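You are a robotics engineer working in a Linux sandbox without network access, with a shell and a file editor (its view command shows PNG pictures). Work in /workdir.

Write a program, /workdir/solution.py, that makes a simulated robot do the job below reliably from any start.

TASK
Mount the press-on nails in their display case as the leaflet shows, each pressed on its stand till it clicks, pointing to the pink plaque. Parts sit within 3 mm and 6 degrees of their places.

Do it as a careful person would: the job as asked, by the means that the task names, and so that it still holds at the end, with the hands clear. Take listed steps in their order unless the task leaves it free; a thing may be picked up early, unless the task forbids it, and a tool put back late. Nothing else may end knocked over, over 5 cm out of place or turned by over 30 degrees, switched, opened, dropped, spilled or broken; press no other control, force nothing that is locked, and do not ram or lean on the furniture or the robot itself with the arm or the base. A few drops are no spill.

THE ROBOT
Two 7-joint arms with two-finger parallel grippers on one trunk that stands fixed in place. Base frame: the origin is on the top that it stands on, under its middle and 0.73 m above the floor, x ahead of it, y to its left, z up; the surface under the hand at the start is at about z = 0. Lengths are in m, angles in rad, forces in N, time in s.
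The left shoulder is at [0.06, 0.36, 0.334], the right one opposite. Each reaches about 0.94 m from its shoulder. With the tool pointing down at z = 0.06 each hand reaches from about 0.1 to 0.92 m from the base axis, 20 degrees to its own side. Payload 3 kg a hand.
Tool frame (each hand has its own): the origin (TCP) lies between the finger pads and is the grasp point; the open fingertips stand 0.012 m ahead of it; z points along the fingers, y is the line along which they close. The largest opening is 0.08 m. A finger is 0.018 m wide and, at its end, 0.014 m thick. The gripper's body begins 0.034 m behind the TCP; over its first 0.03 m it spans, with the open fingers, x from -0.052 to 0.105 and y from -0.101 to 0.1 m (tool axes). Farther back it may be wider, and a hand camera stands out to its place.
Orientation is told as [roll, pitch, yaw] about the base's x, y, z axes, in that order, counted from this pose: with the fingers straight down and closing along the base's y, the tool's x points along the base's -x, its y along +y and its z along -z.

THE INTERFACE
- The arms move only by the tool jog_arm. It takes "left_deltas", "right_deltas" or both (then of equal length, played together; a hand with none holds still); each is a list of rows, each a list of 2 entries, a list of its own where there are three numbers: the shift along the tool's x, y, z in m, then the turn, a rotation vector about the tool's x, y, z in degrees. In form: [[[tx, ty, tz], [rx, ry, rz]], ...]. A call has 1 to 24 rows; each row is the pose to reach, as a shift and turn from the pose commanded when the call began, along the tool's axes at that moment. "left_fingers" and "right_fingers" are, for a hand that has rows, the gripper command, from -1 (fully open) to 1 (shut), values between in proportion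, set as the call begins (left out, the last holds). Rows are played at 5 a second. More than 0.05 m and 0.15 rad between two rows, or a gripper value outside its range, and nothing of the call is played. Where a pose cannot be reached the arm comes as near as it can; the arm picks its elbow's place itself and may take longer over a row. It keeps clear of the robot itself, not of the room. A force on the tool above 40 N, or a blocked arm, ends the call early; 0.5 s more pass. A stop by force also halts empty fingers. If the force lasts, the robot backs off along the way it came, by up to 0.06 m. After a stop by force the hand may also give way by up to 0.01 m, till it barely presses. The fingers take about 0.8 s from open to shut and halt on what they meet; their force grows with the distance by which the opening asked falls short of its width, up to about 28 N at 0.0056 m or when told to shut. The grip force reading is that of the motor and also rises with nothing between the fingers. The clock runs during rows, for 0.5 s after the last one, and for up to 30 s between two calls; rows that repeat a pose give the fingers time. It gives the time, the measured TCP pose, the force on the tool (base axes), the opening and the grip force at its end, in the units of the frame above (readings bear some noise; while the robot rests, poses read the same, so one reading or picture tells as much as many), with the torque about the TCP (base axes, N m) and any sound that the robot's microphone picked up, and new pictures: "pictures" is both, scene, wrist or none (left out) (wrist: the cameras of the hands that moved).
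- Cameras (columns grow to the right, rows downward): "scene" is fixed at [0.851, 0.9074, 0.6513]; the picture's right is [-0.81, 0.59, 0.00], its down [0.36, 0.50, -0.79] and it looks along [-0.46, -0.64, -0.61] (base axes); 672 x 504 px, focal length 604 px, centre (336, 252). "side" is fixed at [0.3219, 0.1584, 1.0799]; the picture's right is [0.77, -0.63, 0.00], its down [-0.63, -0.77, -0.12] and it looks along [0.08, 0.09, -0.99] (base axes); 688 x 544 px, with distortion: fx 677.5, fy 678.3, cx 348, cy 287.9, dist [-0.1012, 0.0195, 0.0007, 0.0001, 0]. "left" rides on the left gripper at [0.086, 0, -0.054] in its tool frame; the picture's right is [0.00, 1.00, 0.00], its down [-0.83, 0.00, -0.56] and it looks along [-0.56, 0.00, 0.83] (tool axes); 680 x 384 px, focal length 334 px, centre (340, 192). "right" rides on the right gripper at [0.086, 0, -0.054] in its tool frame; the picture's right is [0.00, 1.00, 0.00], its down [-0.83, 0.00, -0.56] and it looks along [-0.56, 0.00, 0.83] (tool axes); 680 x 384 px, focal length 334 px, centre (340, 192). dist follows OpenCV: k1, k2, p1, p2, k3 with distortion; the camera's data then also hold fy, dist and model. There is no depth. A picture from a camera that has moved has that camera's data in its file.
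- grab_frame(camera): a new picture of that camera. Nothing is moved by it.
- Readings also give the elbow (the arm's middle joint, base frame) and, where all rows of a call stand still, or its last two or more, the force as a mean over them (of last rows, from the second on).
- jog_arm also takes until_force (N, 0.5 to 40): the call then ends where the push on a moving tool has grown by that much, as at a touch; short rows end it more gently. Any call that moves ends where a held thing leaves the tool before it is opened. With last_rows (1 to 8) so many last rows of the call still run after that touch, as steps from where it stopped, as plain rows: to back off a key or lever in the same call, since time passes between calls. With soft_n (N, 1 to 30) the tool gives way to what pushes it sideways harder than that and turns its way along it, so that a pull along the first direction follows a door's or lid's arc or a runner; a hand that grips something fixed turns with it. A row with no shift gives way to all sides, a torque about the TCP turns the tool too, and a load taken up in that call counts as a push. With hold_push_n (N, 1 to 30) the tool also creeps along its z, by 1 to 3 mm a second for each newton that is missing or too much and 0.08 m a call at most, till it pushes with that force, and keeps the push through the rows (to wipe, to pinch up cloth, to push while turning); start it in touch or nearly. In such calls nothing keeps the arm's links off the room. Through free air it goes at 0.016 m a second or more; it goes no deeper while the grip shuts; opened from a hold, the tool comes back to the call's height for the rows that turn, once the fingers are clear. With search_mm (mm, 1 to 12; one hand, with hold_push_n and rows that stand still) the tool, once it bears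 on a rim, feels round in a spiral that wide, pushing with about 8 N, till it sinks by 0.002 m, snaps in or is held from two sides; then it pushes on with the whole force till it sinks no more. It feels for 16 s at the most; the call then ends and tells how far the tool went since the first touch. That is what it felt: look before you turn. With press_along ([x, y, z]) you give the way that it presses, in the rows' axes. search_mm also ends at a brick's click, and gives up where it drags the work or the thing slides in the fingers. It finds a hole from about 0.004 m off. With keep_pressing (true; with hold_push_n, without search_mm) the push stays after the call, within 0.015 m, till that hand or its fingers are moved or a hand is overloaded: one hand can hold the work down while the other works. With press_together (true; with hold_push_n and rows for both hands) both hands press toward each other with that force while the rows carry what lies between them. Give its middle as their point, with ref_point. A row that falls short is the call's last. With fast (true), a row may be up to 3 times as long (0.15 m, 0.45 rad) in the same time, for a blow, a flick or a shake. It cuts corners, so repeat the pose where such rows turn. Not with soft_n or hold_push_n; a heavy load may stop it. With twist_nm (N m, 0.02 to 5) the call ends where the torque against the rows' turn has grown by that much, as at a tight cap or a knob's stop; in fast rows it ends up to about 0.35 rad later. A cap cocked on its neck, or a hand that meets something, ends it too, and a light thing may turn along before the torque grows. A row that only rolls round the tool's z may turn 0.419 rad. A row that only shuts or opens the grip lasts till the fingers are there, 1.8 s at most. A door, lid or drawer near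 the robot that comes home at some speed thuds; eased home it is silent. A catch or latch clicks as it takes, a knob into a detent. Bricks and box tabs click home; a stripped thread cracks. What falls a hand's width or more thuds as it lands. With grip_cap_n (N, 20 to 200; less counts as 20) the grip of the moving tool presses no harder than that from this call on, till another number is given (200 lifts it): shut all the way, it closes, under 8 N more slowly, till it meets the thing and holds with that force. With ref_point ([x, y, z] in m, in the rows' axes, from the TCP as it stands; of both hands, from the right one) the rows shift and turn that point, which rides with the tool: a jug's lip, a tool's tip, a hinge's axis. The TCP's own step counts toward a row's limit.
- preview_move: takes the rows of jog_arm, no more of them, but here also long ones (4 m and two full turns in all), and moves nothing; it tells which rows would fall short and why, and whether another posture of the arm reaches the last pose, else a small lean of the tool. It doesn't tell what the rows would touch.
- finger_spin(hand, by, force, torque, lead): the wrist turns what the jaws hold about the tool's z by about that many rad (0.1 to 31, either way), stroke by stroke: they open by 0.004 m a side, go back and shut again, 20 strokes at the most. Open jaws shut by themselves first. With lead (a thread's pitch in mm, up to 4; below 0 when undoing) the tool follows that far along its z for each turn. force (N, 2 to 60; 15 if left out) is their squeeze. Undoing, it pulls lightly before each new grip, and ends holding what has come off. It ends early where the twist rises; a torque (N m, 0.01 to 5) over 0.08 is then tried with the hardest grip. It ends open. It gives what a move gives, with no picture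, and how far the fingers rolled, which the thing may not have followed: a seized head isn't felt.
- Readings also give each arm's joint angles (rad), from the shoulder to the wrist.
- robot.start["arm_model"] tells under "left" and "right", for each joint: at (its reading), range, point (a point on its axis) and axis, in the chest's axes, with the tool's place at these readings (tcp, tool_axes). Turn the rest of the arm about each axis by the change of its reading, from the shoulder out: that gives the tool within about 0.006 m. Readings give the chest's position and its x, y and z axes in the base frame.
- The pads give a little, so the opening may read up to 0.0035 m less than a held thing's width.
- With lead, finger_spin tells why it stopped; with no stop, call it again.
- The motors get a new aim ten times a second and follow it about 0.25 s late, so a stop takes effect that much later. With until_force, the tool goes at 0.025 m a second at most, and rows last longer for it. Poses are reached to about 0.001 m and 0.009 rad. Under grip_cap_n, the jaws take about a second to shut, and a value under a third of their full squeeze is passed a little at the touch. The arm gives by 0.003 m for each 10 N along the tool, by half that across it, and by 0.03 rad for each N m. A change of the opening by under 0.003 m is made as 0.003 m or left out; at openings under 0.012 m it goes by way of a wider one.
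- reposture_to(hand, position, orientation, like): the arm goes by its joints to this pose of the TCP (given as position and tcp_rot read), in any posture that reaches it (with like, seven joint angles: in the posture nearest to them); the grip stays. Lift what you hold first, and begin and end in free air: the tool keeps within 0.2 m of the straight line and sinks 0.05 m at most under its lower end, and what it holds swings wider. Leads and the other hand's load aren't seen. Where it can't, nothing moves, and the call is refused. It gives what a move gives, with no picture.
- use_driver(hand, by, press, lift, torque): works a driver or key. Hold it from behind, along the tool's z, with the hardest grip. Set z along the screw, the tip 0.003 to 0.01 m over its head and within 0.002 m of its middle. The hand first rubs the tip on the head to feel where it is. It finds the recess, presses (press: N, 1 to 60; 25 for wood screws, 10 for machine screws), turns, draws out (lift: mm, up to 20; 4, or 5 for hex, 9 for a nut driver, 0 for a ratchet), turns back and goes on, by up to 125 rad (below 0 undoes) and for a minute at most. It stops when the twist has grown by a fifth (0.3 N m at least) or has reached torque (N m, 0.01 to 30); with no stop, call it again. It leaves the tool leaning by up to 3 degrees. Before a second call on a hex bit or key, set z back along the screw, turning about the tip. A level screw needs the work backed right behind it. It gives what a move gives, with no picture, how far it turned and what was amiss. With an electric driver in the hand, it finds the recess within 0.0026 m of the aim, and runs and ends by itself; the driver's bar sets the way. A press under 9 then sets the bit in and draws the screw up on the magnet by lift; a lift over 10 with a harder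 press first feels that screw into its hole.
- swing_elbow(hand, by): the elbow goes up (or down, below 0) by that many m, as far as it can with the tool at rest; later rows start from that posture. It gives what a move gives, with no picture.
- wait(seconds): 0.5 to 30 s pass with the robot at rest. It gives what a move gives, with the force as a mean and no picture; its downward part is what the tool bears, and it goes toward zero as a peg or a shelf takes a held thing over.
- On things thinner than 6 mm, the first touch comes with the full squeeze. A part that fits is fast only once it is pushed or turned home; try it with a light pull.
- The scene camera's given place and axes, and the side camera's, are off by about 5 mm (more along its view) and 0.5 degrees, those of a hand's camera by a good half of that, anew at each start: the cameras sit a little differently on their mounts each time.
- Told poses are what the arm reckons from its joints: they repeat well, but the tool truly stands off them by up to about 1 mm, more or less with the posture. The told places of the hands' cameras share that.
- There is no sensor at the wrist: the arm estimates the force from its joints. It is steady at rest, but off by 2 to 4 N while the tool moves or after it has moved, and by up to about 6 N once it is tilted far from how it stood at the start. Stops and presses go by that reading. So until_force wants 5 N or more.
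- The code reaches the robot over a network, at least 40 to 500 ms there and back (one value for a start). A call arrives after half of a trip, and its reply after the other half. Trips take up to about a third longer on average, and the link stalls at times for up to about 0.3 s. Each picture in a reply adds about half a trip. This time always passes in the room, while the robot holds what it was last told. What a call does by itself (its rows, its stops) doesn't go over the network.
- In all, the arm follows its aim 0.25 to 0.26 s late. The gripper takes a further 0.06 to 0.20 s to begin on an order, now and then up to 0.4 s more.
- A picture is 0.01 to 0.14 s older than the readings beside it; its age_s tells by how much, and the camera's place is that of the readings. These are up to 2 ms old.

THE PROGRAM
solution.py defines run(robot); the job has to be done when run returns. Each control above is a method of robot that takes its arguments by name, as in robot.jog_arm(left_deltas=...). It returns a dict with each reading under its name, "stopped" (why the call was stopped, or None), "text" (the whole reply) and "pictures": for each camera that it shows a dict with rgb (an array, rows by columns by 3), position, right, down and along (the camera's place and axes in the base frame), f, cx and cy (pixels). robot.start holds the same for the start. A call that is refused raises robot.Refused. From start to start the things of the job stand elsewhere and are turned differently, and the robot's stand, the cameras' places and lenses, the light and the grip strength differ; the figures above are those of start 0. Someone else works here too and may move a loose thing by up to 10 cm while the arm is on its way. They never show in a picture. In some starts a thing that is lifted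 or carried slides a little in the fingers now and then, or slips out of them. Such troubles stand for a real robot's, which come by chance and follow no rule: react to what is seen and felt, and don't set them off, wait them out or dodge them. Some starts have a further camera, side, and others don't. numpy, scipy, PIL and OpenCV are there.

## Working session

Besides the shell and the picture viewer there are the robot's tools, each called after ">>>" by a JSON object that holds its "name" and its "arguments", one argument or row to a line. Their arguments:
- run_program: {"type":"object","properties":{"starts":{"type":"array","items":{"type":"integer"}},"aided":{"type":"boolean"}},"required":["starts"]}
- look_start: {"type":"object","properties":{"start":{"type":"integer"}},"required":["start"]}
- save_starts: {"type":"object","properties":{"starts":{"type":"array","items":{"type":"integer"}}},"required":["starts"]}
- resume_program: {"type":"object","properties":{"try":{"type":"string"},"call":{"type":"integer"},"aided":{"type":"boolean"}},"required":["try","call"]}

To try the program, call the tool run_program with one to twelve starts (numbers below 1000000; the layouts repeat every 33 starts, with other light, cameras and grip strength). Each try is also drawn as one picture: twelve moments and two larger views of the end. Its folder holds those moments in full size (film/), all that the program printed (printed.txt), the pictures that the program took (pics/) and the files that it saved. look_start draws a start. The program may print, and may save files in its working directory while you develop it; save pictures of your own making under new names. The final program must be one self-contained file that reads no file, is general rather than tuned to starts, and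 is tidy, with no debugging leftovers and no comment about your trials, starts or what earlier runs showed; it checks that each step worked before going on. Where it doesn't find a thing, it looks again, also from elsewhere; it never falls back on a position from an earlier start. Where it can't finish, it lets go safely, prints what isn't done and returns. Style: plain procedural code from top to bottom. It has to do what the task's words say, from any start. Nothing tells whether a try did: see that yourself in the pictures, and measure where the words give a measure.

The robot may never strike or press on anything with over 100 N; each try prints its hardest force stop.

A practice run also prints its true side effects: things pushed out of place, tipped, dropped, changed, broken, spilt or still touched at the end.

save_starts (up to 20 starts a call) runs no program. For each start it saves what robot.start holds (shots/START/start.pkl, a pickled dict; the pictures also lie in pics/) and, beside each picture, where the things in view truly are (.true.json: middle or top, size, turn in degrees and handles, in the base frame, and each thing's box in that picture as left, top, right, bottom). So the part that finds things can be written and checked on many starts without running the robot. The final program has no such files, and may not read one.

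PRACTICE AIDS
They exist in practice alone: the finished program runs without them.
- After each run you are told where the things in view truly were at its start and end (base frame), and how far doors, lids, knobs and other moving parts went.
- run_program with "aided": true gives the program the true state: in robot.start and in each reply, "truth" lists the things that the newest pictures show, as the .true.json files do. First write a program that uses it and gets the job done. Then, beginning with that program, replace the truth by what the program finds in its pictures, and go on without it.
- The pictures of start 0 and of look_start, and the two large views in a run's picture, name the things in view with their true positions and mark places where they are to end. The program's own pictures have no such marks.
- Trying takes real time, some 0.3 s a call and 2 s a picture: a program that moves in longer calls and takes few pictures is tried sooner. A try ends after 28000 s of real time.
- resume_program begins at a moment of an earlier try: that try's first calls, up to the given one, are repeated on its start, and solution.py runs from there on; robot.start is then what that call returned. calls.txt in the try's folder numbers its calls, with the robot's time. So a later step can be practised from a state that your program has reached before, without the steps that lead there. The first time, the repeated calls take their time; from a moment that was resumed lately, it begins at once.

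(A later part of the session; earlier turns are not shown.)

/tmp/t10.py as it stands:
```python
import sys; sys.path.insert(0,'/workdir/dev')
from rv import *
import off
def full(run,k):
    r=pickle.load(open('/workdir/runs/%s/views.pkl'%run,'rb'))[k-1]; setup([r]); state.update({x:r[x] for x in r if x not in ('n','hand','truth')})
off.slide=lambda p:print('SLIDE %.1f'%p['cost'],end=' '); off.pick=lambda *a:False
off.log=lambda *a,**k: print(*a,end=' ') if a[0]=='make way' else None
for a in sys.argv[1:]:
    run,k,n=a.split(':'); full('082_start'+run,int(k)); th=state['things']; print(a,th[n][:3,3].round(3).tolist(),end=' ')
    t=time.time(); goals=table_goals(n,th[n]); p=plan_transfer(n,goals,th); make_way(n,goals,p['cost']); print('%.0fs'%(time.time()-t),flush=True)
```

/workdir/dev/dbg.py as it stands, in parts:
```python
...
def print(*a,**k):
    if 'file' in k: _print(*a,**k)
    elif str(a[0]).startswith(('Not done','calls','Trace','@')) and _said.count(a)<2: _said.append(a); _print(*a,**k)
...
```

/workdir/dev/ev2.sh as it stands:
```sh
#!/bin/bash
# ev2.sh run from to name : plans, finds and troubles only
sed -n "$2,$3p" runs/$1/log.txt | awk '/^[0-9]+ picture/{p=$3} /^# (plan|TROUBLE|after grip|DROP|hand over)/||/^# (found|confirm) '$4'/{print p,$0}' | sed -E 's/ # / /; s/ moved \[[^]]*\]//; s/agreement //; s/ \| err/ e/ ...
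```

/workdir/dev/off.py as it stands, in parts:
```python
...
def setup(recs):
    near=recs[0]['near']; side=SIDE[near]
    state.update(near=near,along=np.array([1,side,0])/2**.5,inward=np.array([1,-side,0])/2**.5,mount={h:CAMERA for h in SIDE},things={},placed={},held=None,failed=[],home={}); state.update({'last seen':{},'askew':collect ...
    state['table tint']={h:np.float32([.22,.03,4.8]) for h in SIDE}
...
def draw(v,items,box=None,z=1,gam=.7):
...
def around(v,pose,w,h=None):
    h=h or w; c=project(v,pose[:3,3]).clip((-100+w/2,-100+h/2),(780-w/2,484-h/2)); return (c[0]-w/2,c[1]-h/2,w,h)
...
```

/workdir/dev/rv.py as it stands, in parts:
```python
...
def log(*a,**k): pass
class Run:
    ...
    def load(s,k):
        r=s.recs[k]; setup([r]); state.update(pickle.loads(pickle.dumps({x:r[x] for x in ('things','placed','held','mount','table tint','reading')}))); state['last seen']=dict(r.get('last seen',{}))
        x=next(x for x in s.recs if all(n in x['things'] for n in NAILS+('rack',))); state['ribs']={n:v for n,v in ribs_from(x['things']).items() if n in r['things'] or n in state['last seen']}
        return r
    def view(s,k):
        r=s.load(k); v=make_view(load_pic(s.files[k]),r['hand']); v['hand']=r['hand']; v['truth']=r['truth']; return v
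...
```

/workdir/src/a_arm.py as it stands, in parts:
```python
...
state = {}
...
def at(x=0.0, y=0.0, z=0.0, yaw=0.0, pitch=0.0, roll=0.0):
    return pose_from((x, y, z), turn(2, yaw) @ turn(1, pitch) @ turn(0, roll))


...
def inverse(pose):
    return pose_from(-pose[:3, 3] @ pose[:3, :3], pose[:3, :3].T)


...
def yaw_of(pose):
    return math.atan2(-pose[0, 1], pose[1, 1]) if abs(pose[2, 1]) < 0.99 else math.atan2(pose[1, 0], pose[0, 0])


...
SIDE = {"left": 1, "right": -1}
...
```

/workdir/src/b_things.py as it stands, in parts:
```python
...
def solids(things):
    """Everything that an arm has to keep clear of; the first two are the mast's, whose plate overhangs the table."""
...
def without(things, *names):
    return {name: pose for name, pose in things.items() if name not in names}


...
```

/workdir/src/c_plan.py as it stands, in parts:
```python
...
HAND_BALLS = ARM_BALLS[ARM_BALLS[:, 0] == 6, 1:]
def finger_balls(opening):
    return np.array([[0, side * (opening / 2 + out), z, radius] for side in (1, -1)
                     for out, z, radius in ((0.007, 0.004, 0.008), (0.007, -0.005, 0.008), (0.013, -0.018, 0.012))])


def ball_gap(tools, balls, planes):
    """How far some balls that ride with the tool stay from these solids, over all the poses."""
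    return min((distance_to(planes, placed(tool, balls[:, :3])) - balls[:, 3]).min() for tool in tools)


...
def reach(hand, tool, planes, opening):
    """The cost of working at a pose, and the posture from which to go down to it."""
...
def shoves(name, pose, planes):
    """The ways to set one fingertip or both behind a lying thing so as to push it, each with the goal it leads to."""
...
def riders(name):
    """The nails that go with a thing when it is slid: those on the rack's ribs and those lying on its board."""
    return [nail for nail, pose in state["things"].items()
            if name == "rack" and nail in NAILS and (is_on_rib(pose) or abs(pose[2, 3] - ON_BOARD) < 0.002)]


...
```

```bash
cd /workdir; bash dev/ev2.sh 082_start843 1504 2200 purple; echo; grep -n -E "^# (placed red|straighten)" runs/082_start843/log.txt | sed -E 's/agreement //; s/ mm / /; s/ deg//; s/tilt.*//' | cut -c1-100 | tail -n 22
```

```text
 TROUBLE skipped white|202 plan right 4 0.30|203 c 0.79 e -0 0 1 y-4 t0 T 19|204 c 0.53 e -0 0 1 y-4 t0 T 19|204 grip 0.0119/0.0079|204 ! slipped out of the fingers|206 f e 0 0 -0 y180 t180 T 180|208 plan right 6 -0.00|209 c hidden e 0 0 -0 y180 t180 T 180|210 c hidden e 0 0 -0 y180 t180 T 180|210 grip 0.0277/0.0256|210 ! slipped out of the fingers|214 f e 1 -0 -0 y178 t180 T 180|218 plan shoves right 6 0.30|219 c 0.51 e 0 -0 -0 y179 t180 T 180|223 f e 0 0 -0 y-180 t180 T 180|227 plan right 6 0.60|228 c 0.55 e -0 -0 -0 y179 t180 T 180|229 c 0.54 e -0 -0 -0 y179 t180 T 180|229 grip 0.0274/0.0256|229 ! slipped out of the fingers|233 f e 0 -0 -0 y178 t180 T 180|235 plan shoves right 7 0.60|236 c 0.52 e 0 -1 -0 y180 t180 T 180|240 f e 1 0 0 y163 t180 T 135|244 plan right 1 0.30|245 c 0.33 e 4 1 0 y164 t0 T 135|246 c 0.18 e 4 1 1 y163 t0 T 135|246 grip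 0.0086/0.0079|246 ! fingers didn't get the|250 f e -3 1 -6 y-30 t180 T 140|254 plan right 2 -0.00|255 c 0.33 e 4 -0 -5 y154 t0 T 140|255 plan right 4 -0.00|256 c 0.37 e 4 0 -5 y155 t0 T 140|257 c 0.27 e 6 0 -5 y155 t180 T 140|257 plan right 0 -0.00|258 c 0.39 e -2 -0 -5 y-25 t0 T 140|259 c 0.10 e -3 -0 -6 y-25 t0 T 140|259 c by colour e -2 -0 -5 y-25 t180 T 140|259 grip 0.0073/0.0079|259 ! fingers didn't get the|263 f e 0 1 -5 y97 t0 T 91|267 plan right 7 -0.15|268 c 0.16 e 0 3 -5 y-84 t0 T 91|268 plan right 4 -0.00|269 c 0.08 e -2 2 -5 y96 t0 T 91|269 c by colour e 0 3 -5 y-84 t0 T 91|270 c 0.05 e -1 3 -4 y96 t0 T 91|270 c by colour e 0 3 -5 y-84 t0 T 91|270 grip 0.0086/0.0079|270 ! fingers didn't get the|274 f e -0 1 -5 y54 t0 T 79|278 plan shoves right 5 -0.00|279 c 0.32 e -0 3 -5 y47 t0 T 79|283 f e -0 0 0 y174 t180 T 180|287 ! blue isn't in its place|289 plan blue left 2 -0.00|291 grip 0.0129/0.0079|293 plan right 0 -0.00|294 c 0.41 e -1 0 0 y-5 t180 T 180|295 c 0.28 e -0 0 -0 y178 t180 T 180|295 grip 0.0129/0.0079|296 hand over [0 -0 0 mm -0 0 0 deg] 0.0277|296 DROP|296 ! slipped out (test)|298 f e 0 -0 -0 y171 t180 T 180|300 plan shoves right 13 0.30|301 c 0.40 e 0 -0 -0 y177 t180 T 180|305 f e -0 -0 -1 y180 t180 T 160|309 ! red isn't in its place|309 TROUBLE skipped red|311 TROUBLE skipped|311 plan cover right 0 -0.00|

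1227:# placed red 0.89 [-0.1 0.3 0.0 0.0 -0.0 2.9] | err 0.3 0.2 -0.7 yaw -2 
1234:# placed red 0.81 [0.3 -0.1 0.1 0.0 0.0 3.0] | err -0.1 -0.7 0.2 yaw -2 
1263:# straighten red 2.1
1292:# placed red 0.90 [-0.0 -0.4 -0.0 0.0 0.0 0.3] | err 0.6 0.1 -0.8 yaw -0 
1355:# placed red 0.81 [-0.0 -0.5 0.1 -0.0 -0.0 -0.5] | err -0.0 0.9 -0.6 yaw -0 
1418:# placed red 0.82 [-0.2 -0.6 0.1 0.0 0.0 0.3] | err -0.1 0.4 -1.0 yaw -0 
1512:# placed red 0.83 [-0.2 -0.6 0.1 0.0 -0.0 0.4] | err -0.4 0.5 -1.0 yaw -0 
1556:# placed red 0.83 [-0.1 -0.4 0.1 -0.0 -0.0 -0.9] | err 0.3 -0.1 -1.1 yaw -0 
1599:# placed red 0.89 [-0.1 -0.2 -0.0 0.0 0.0 -0.3] | err 0.8 0.2 -1.3 yaw -0 
1654:# placed red 0.91 [-0.1 -0.4 -0.0 0.0 0.0 0.3] | err 0.9 0.1 -1.3 yaw -0 
1715:# placed red 0.89 [-0.0 -0.3 0.0 0.0 -0.0 -0.1] | err 0.8 0.1 -1.3 yaw -0 
1754:# placed red 0.88 [-0.1 -0.0 -0.0 0.0 0.0 0.3] | err 0.1 1.2 -1.2 yaw -0 
1815:# placed red 0.82 [0.0 -0.5 0.1 0.0 -0.0 0.8] | err -0.1 0.3 -1.1 yaw -0 
1895:# placed red 0.84 [-0.1 -0.6 -0.0 0.0 0.0 0.2] | err 0.2 0.1 -1.1 yaw -0 
1966:# placed red 0.79 [0.0 -0.2 0.0 0.0 -0.0 0.5] | err -0.0 0.5 -0.8 yaw -0 
2020:# placed red 0.82 [-0.1 -0.6 0.1 -0.0 0.0 0.3] | err 0.1 0.3 -1.2 yaw -0 
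2045:# placed red 0.80 [0.0 -0.4 0.1 0.0 -0.0 0.4] | err 0.4 0.5 -0.8 yaw -0 
2050:# straighten blue 2.1
2080:# placed red 0.89 [0.1 -0.3 0.0 0.0 -0.0 0.0] | err 1.0 0.3 -1.1 yaw -0 
2136:# placed red 0.89 [0.1 -0.2 0.1 0.0 -0.0 -0.0] | err 0.6 0.4 -1.4 yaw -0 
2176:# placed red 0.90 [0.8 -0.2 0.0 0.0 -0.0 8.2] | err 1.0 -0.9 -1.5 yaw -8 
2183:# placed red 0.77 [0.9 -0.2 0.1 0.0 -0.0 6.0] | err 0.1 -1.1 -0.6 yaw -8 
```

```bash
cd /workdir; sed -i "s/    t=time.time(); goals=table_goals(n,th\[n\]).*/    for m in (rough_holds,shoves):\n        t=time.time(); goals=table_goals(n,th[n]); p=plan_transfer(n,goals,th,manner=m); print(m.__name__,'%.1f'%p['cost'],end=' ')\n        if p['cost']>12: make_way(n,goals,p['cost'],m)\n        print('%.0fs'%(time.time()-t),end=' | ',flush=True)\n    print()/" /tmp/t10.py; export OMP_NUM_THREADS=1; timeout 400 python3 /tmp/t10.py 844:108:white 844:248:green 844:255:green & timeout 400 python3 /tmp/t10.py 884:87:blue 843:138:white 843:208:purple > /tmp/o2; wait; cat /tmp/o2
```

```text
844:108:white [0.317, -0.407, 0.013] rough_holds inf make way white inf -> 30.0 None 2s | shoves 25.3 make way white 25.3 -> 19.7 rack SLIDE 1.3 26s | 
844:248:green [0.326, -0.439, 0.013] rough_holds inf make way green inf -> 30.0 None 2s | shoves 23.0 make way green 23.0 -> 17.7 rack SLIDE 1.0 25s | 
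844:255:green [0.301, -0.445, 0.013] rough_holds 10.4 1s | shoves 21.3 make way green 21.3 -> 12.7 rack SLIDE 1.0 25s | 
884:87:blue [0.446, -0.441, 0.013] rough_holds inf make way blue inf -> 30.0 None 2s | shoves inf make way blue inf -> 30.0 None 25s | 
843:138:white [0.415, -0.354, 0.013] rough_holds inf make way white inf -> 30.0 None 2s | shoves inf make way white inf -> 30.0 None 21s | 
843:208:purple [0.511, -0.402, 0.012] rough_holds inf make way purple inf -> 30.0 None 2s | shoves 7.7 1s | 
```

```bash
cd /workdir; cat > /tmp/t11.py <<'E'
import glob,re,pickle,numpy as np
for f in sorted(glob.glob('/workdir/runs/0[4-9]*/log.txt')):
    L=open(f).read().split('\n'); pic=0; V=None; out=[]
    for i,l in enumerate(L):
        m=re.match(r'\d+ picture (\d+)',l)
        if m: pic=int(m[1])
        m=re.match(r'# confirm (\w+)',l)
        if m: n=m[1]
        if 'hold_push_n' in l and 'REFUSED' not in l and n in('red','blue','white','purple','green'):
            V=V or pickle.load(open(f[:-7]+'views.pkl','rb'))
            g=lambda k:[t for t in V[k]['truth'] or [] if t['name'].startswith(n)]
            a=g(pic-1); b=[g(k) for k in range(pic,min(pic+3,len(V))) if g(k)]
            if a and b: out.append('z%.0f T%s %.0f%s'%(1000*a[0]['centre'][2],a[0].get('tilt'),1000*np.hypot(*(np.array(a[0]['centre'])-b[0][0]['centre'])[:2]),'F'*('limit' in l)))
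    if out: print(f.split('/')[-2],' | '.join(out))
E
python3 /tmp/t11.py | cut -c1-200; cd dev; python3 - <<'E'
from rv import *
ims=[]
for run,k,n in (('082_start843',138,'white'),('082_start884',94,'blue'),('082_start844',117,'white'),('082_start844',249,'green')):
    R=Run(run); v=R.view(k-1); ims.append(draw(v,[],around(v,state['things'][n],240),z=1.33))
cv2.imwrite('/tmp/v.png',np.hstack(ims))
E
```

```text
046_start403 z3 T1 73 | z3 T180 70 | z3 T180 14 | z3 T180 1
046_start406 z3 T180 69 | z3 T180 69 | z3 T1 8 | z3 T1 63 | z3 T1 3 | z3 T180 68 | z3 T180 6
046_start407 z3 T180 67 | z3 T180 69 | z3 T180 69 | z3 T0 18 | z3 T1 69 | z3 T1 62
046_start418 z3 T1 63 | z3 T1 70 | z3 T1 65 | z3 T180 66 | z3 T180 72 | z3 T180 70
046_start426 z3 T180 70 | z3 T180 69 | z3 T180 68 | z3 T180 69 | z3 T180 68
046_start428 z3 T1 69 | z3 T1 67 | z3 T1 1 | z3 T180 69 | z3 T180 24 | z3 T180 70 | z3 T180 69 | z3 T180 68
047_start430 z3 T180 69 | z3 T1 73 | z20 T32 32 | z3 T180 48 | z3 T180 67 | z13 T180 11
047_start434 z3 T180 3F | z13 T180 15
047_start436 z3 T1 69
047_start438 z3 T180 69
047_start441 z3 T1 69 | z13 T1 66 | z13 T180 60
047_start458 z3 T180 3
048_start460 z3 T180 68
048_start463 z3 T180 70
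048_start464 z3 T180 0
048_start467 z3 T180 66
051_start496 z3 T180 1 | z3 T180 67
051_start498 z3 T1 70 | z3 T1 65 | z3 T1 69 | z3 T1 69 | z3 T1 67 | z3 T1 68 | z3 T1 66 | z3 T1 68 | z3 T1 70 | z3 T1 67 | z3 T1 71
052_start519 z3 T180 67
054_start521 z3 T180 57
056_start535 z3 T1 32 | z3 T1 5 | z3 T180 69
057_start551 z3 T180 69
058_start565 z3 T180 26
066_start1030 z3 T180 69 | z3 T180 66
066_start1032 z3 T180 69
066_start1033 z3 T1 69 | z3 T180 67 | z3 T180 70
066_start1034 z3 T180 72
066_start1035 z3 T180 74F
066_start1053 z3 T180 34
067_start1038 z3 T180 1 | z3 T180 49
067_start1041 z3 T180 70
067_start1047 z3 T179 67
067_start1050 z3 T180 68
067_start1055 z3 T1 0
068_start723 z3 T180 70
069_start727 z3 T180 69
071_start749 z3 T1 48
071_start750 z3 T180 71
071_start751 z3 T1 11
071_start753 z3 T1 4 | z3 T1 68
072_start761 z3 T180 1
072_start762 z3 T1 6
072_start763 z3 T1 27 | z3 T180 3
072_start765 z3 T1 71
072_start767 z3 T180 2
072_start768 z3 T1 5
072_start769 z3 T1 69
072_start770 z3 T1 10
072_start771 z3 T180 70
082_start839 z3 T1 67
082_start841 z3 T180 5F
082_start874 z3 T1 72
082_start884 z3 T180 68
082_start907 z3 T180 69 | z3 T180 11 | z3 T180 68
```

View /tmp/v.png

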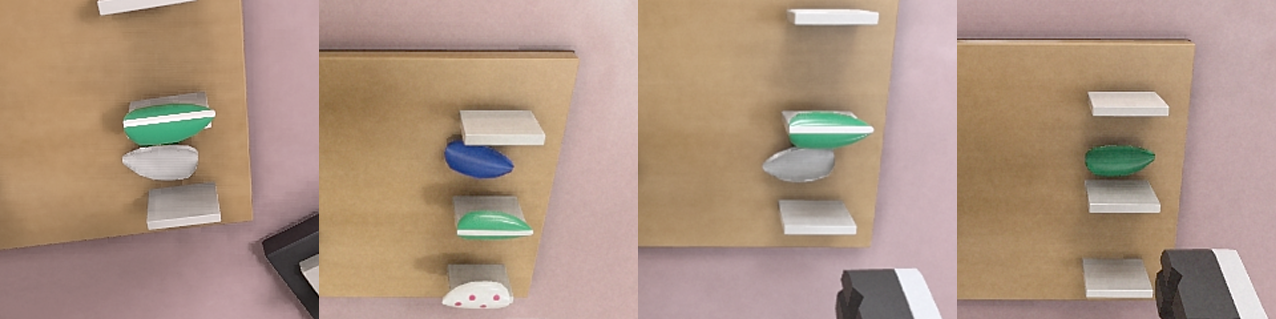

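```bash
cd /workdir; cat > /tmp/t12.py <<'E'
import sys; sys.path.insert(0,'/workdir/dev')
from rv import *
def full(run,k):
    r=pickle.load(open('/workdir/runs/%s/views.pkl'%run,'rb'))[k-1]; setup([r]); state.update({x:r[x] for x in r if x not in ('n','hand','truth')})
for a in sys.argv[1:]:
    run,k,n=a.split(':'); full('082_start'+run,int(k)); th=state['things']; P=th[n]; pl=solids(without(th,n)); R=inverse(th['rack'])
    print(a,'nail in rack',(1000*(R@P)[:2,3]).round(),'yaw %.0f'%math.degrees(yaw_of(R@P)),'ribs',[(1000*r[:2,3]).round().tolist() for r in state['ribs'].values()],{m:(1000*(R@th[m])[:3,3]).round().tolist() for m in riders('rack')},'cover',(1000*(R@th['cover'])[:2,3]).round())
    ws=sorted(shoves(n,P,pl),key=lambda w:w[0]); print(len(ws))
    for c,hold,op,goal in ws[:5]:
        t=P@hold; d=(R@goal-R@P)[:2,3]; way=[at(z=r)@t for r in (0,.03,.06)]
        print('  %.1f'%c,(1000*d).round(),'op',op,'lean %.1f yaw %.0f'%(math.asin(t[2,0]),math.degrees(yaw_of(R@t))),'f %.1f h %.1f'%(1000*ball_gap(way,finger_balls(op),pl),1000*ball_gap(way,HAND_BALLS,pl)),[('%.1f'%reach(h,t,pl,op)[0],'%.1f'%reach(h,goal@hold,pl,op-.002)[0]) for h in SIDE])
E
python3 /tmp/t12.py 843:138:white 884:87:blue 844:116:white 844:248:green
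```

```text
843:138:white nail in rack [23. 45.] yaw -8 ribs [[22.0, -40.0], [-40.0, 50.0], [40.0, 50.0], [-22.0, -40.0], [0.0, 50.0]] {'purple': [-22.0, -43.0, 31.0], 'green': [1.0, 50.0, 31.0], 'white': [23.0, 45.0, 12.0]} cover [152. -98.]
1
  17.9 [-6. 22.] op 0.022 lean 1.1 yaw -75 f 4.6 h -17.7 [('inf', 'inf'), ('inf', 'inf')]
884:87:blue nail in rack [-22.  48.] yaw 160 ribs [[22.0, -40.0], [-40.0, 50.0], [40.0, 50.0], [-22.0, -40.0], [0.0, 50.0]] {'white': [40.0, 48.0, 30.0], 'purple': [-22.0, -42.0, 30.0], 'green': [-0.0, 52.0, 30.0], 'blue': [-22.0, 48.0, 13.0]} cover [ 232. -163.]
1
  17.9 [ 6. 22.] op 0.022 lean 1.1 yaw -105 f 3.2 h -12.5 [('inf', 'inf'), ('inf', 'inf')]
844:116:white nail in rack [20. 45.] yaw 9 ribs [[22.0, -40.0], [-40.0, 50.0], [40.0, 50.0], [-22.0, -40.0], [0.0, 50.0]] {'purple': [-22.0, -42.0, 30.0], 'green': [-1.0, 52.0, 30.0], 'white': [20.0, 45.0, 13.0]} cover [ 227. -188.]
3
  11.3 [-0. 45.] op 0 lean 0.3 yaw 0 f 1.3 h 12.3 [('2.8', '9.8'), ('4.8', '9.0')]
  18.4 [-6. 22.] op 0.022 lean 1.1 yaw -75 f 4.7 h -12.5 [('inf', 'inf'), ('inf', 'inf')]
  18.5 [-6. 22.] op 0.022 lean 0.9 yaw -75 f 3.9 h 0.9 [('inf', 'inf'), ('inf', 'inf')]
844:248:green nail in rack [-13.  52.] yaw -179 ribs [[22.0, -40.0], [-40.0, 50.0], [40.0, 50.0], [-22.0, -40.0], [0.0, 50.0]] {'green': [-13.0, 52.0, 13.0]} cover [  72. -226.]
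7
  10.1 [-0. 75.] op 0 lean -0.0 yaw -180 f 1.6 h 22.5 [('inf', 'inf'), ('inf', 'inf')]
  10.1 [-0. 75.] op 0 lean -0.0 yaw 0 f 1.6 h 22.4 [('inf', 'inf'), ('inf', 'inf')]
  11.3 [-0. 75.] op 0 lean 0.3 yaw 0 f 1.2 h 12.1 [('3.7', 'inf'), ('4.4', '7.4')]
  11.5 [  0. -75.] op 0 lean -0.0 yaw 0 f 1.6 h 22.4 [('inf', 'inf'), ('inf', '4.4')]
  11.5 [  0. -75.] op 0 lean -0.0 yaw -180 f 1.6 h 22.5 [('inf', 'inf'), ('inf', '4.5')]
```

```bash
cd /workdir; wc -l src/*.py; cat /tmp/t12.py; grep -n "^def " src/c_plan.py
```

```text
   207 src/a_arm.py
   167 src/b_things.py
   411 src/c_plan.py
   193 src/d_move.py
   250 src/e_see.py
   392 src/f_find.py
   605 src/g_job.py
  2225 total
import sys; sys.path.insert(0,'/workdir/dev')
from rv import *
def full(run,k):
    r=pickle.load(open('/workdir/runs/%s/views.pkl'%run,'rb'))[k-1]; setup([r]); state.update({x:r[x] for x in r if x not in ('n','hand','truth')})
for a in sys.argv[1:]:
    run,k,n=a.split(':'); full('082_start'+run,int(k)); th=state['things']; P=th[n]; pl=solids(without(th,n)); R=inverse(th['rack'])
    print(a,'nail in rack',(1000*(R@P)[:2,3]).round(),'yaw %.0f'%math.degrees(yaw_of(R@P)),'ribs',[(1000*r[:2,3]).round().tolist() for r in state['ribs'].values()],{m:(1000*(R@th[m])[:3,3]).round().tolist() for m in riders('rack')},'cover',(1000*(R@th['cover'])[:2,3]).round())
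    ws=sorted(shoves(n,P,pl),key=lambda w:w[0]); print(len(ws))
    for c,hold,op,goal in ws[:5]:
        t=P@hold; d=(R@goal-R@P)[:2,3]; way=[at(z=r)@t for r in (0,.03,.06)]
        print('  %.1f'%c,(1000*d).round(),'op',op,'lean %.1f yaw %.0f'%(math.asin(t[2,0]),math.degrees(yaw_of(R@t))),'f %.1f h %.1f'%(1000*ball_gap(way,finger_balls(op),pl),1000*ball_gap(way,HAND_BALLS,pl)),[('%.1f'%reach(h,t,pl,op)[0],'%.1f'%reach(h,goal@hold,pl,op-.002)[0]) for h in SIDE])
9:def finger_balls(opening):
14:def ball_gap(tools, balls, planes):
19:def room_gap(hand, joints, planes):
25:def rest_posture(hand):
32:def awkwardness(hand, joints, planes, least_slack):
43:def usable_postures(hand, tool, planes):
54:def reach(hand, tool, planes, opening):
70:def finger_drop(tool):
75:def tips_at(point, yaw, lean, gap=0.0007):
82:def width_across(name):
89:def by_ends(name, hold):
94:def holds(name, pose, planes):
132:def lying_nail_holds(name, pose, planes):
143:def span(name, pose, yaw, planes):
151:def rough_holds(name, pose, planes):
172:def touches(name, pose, planes):
180:def rubs(name, pose, planes):
188:def shoves(name, pose, planes):
213:def roll_path(pose, way):
220:def rolls(name, pose, planes):
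233:def alike(name, pose):
238:def cheapest(hand, poses, hold, planes, opening):
243:def obstacles(name, goal, things):
249:def plan_transfer(name, goals, things, limit=np.inf, manner=holds):
270:def plan_meeting(hand, name, hold):
292:def crowding(name, spots, room):
300:def feet_gap(points):
305:def clearance(points, planes):
310:def sweeps(name, pose, planes):
323:def plan_sweep(name):
344:def ways_out(name):
353:def free_spots(name, room):
366:def riders(name):
372:def moved_to(name, pose):
378:def is_on_rib(pose):
382:def is_perched(pose):
387:def is_covered():
393:def has_fallen(name):
398:def small_shifts(name, distance=0.04):
```

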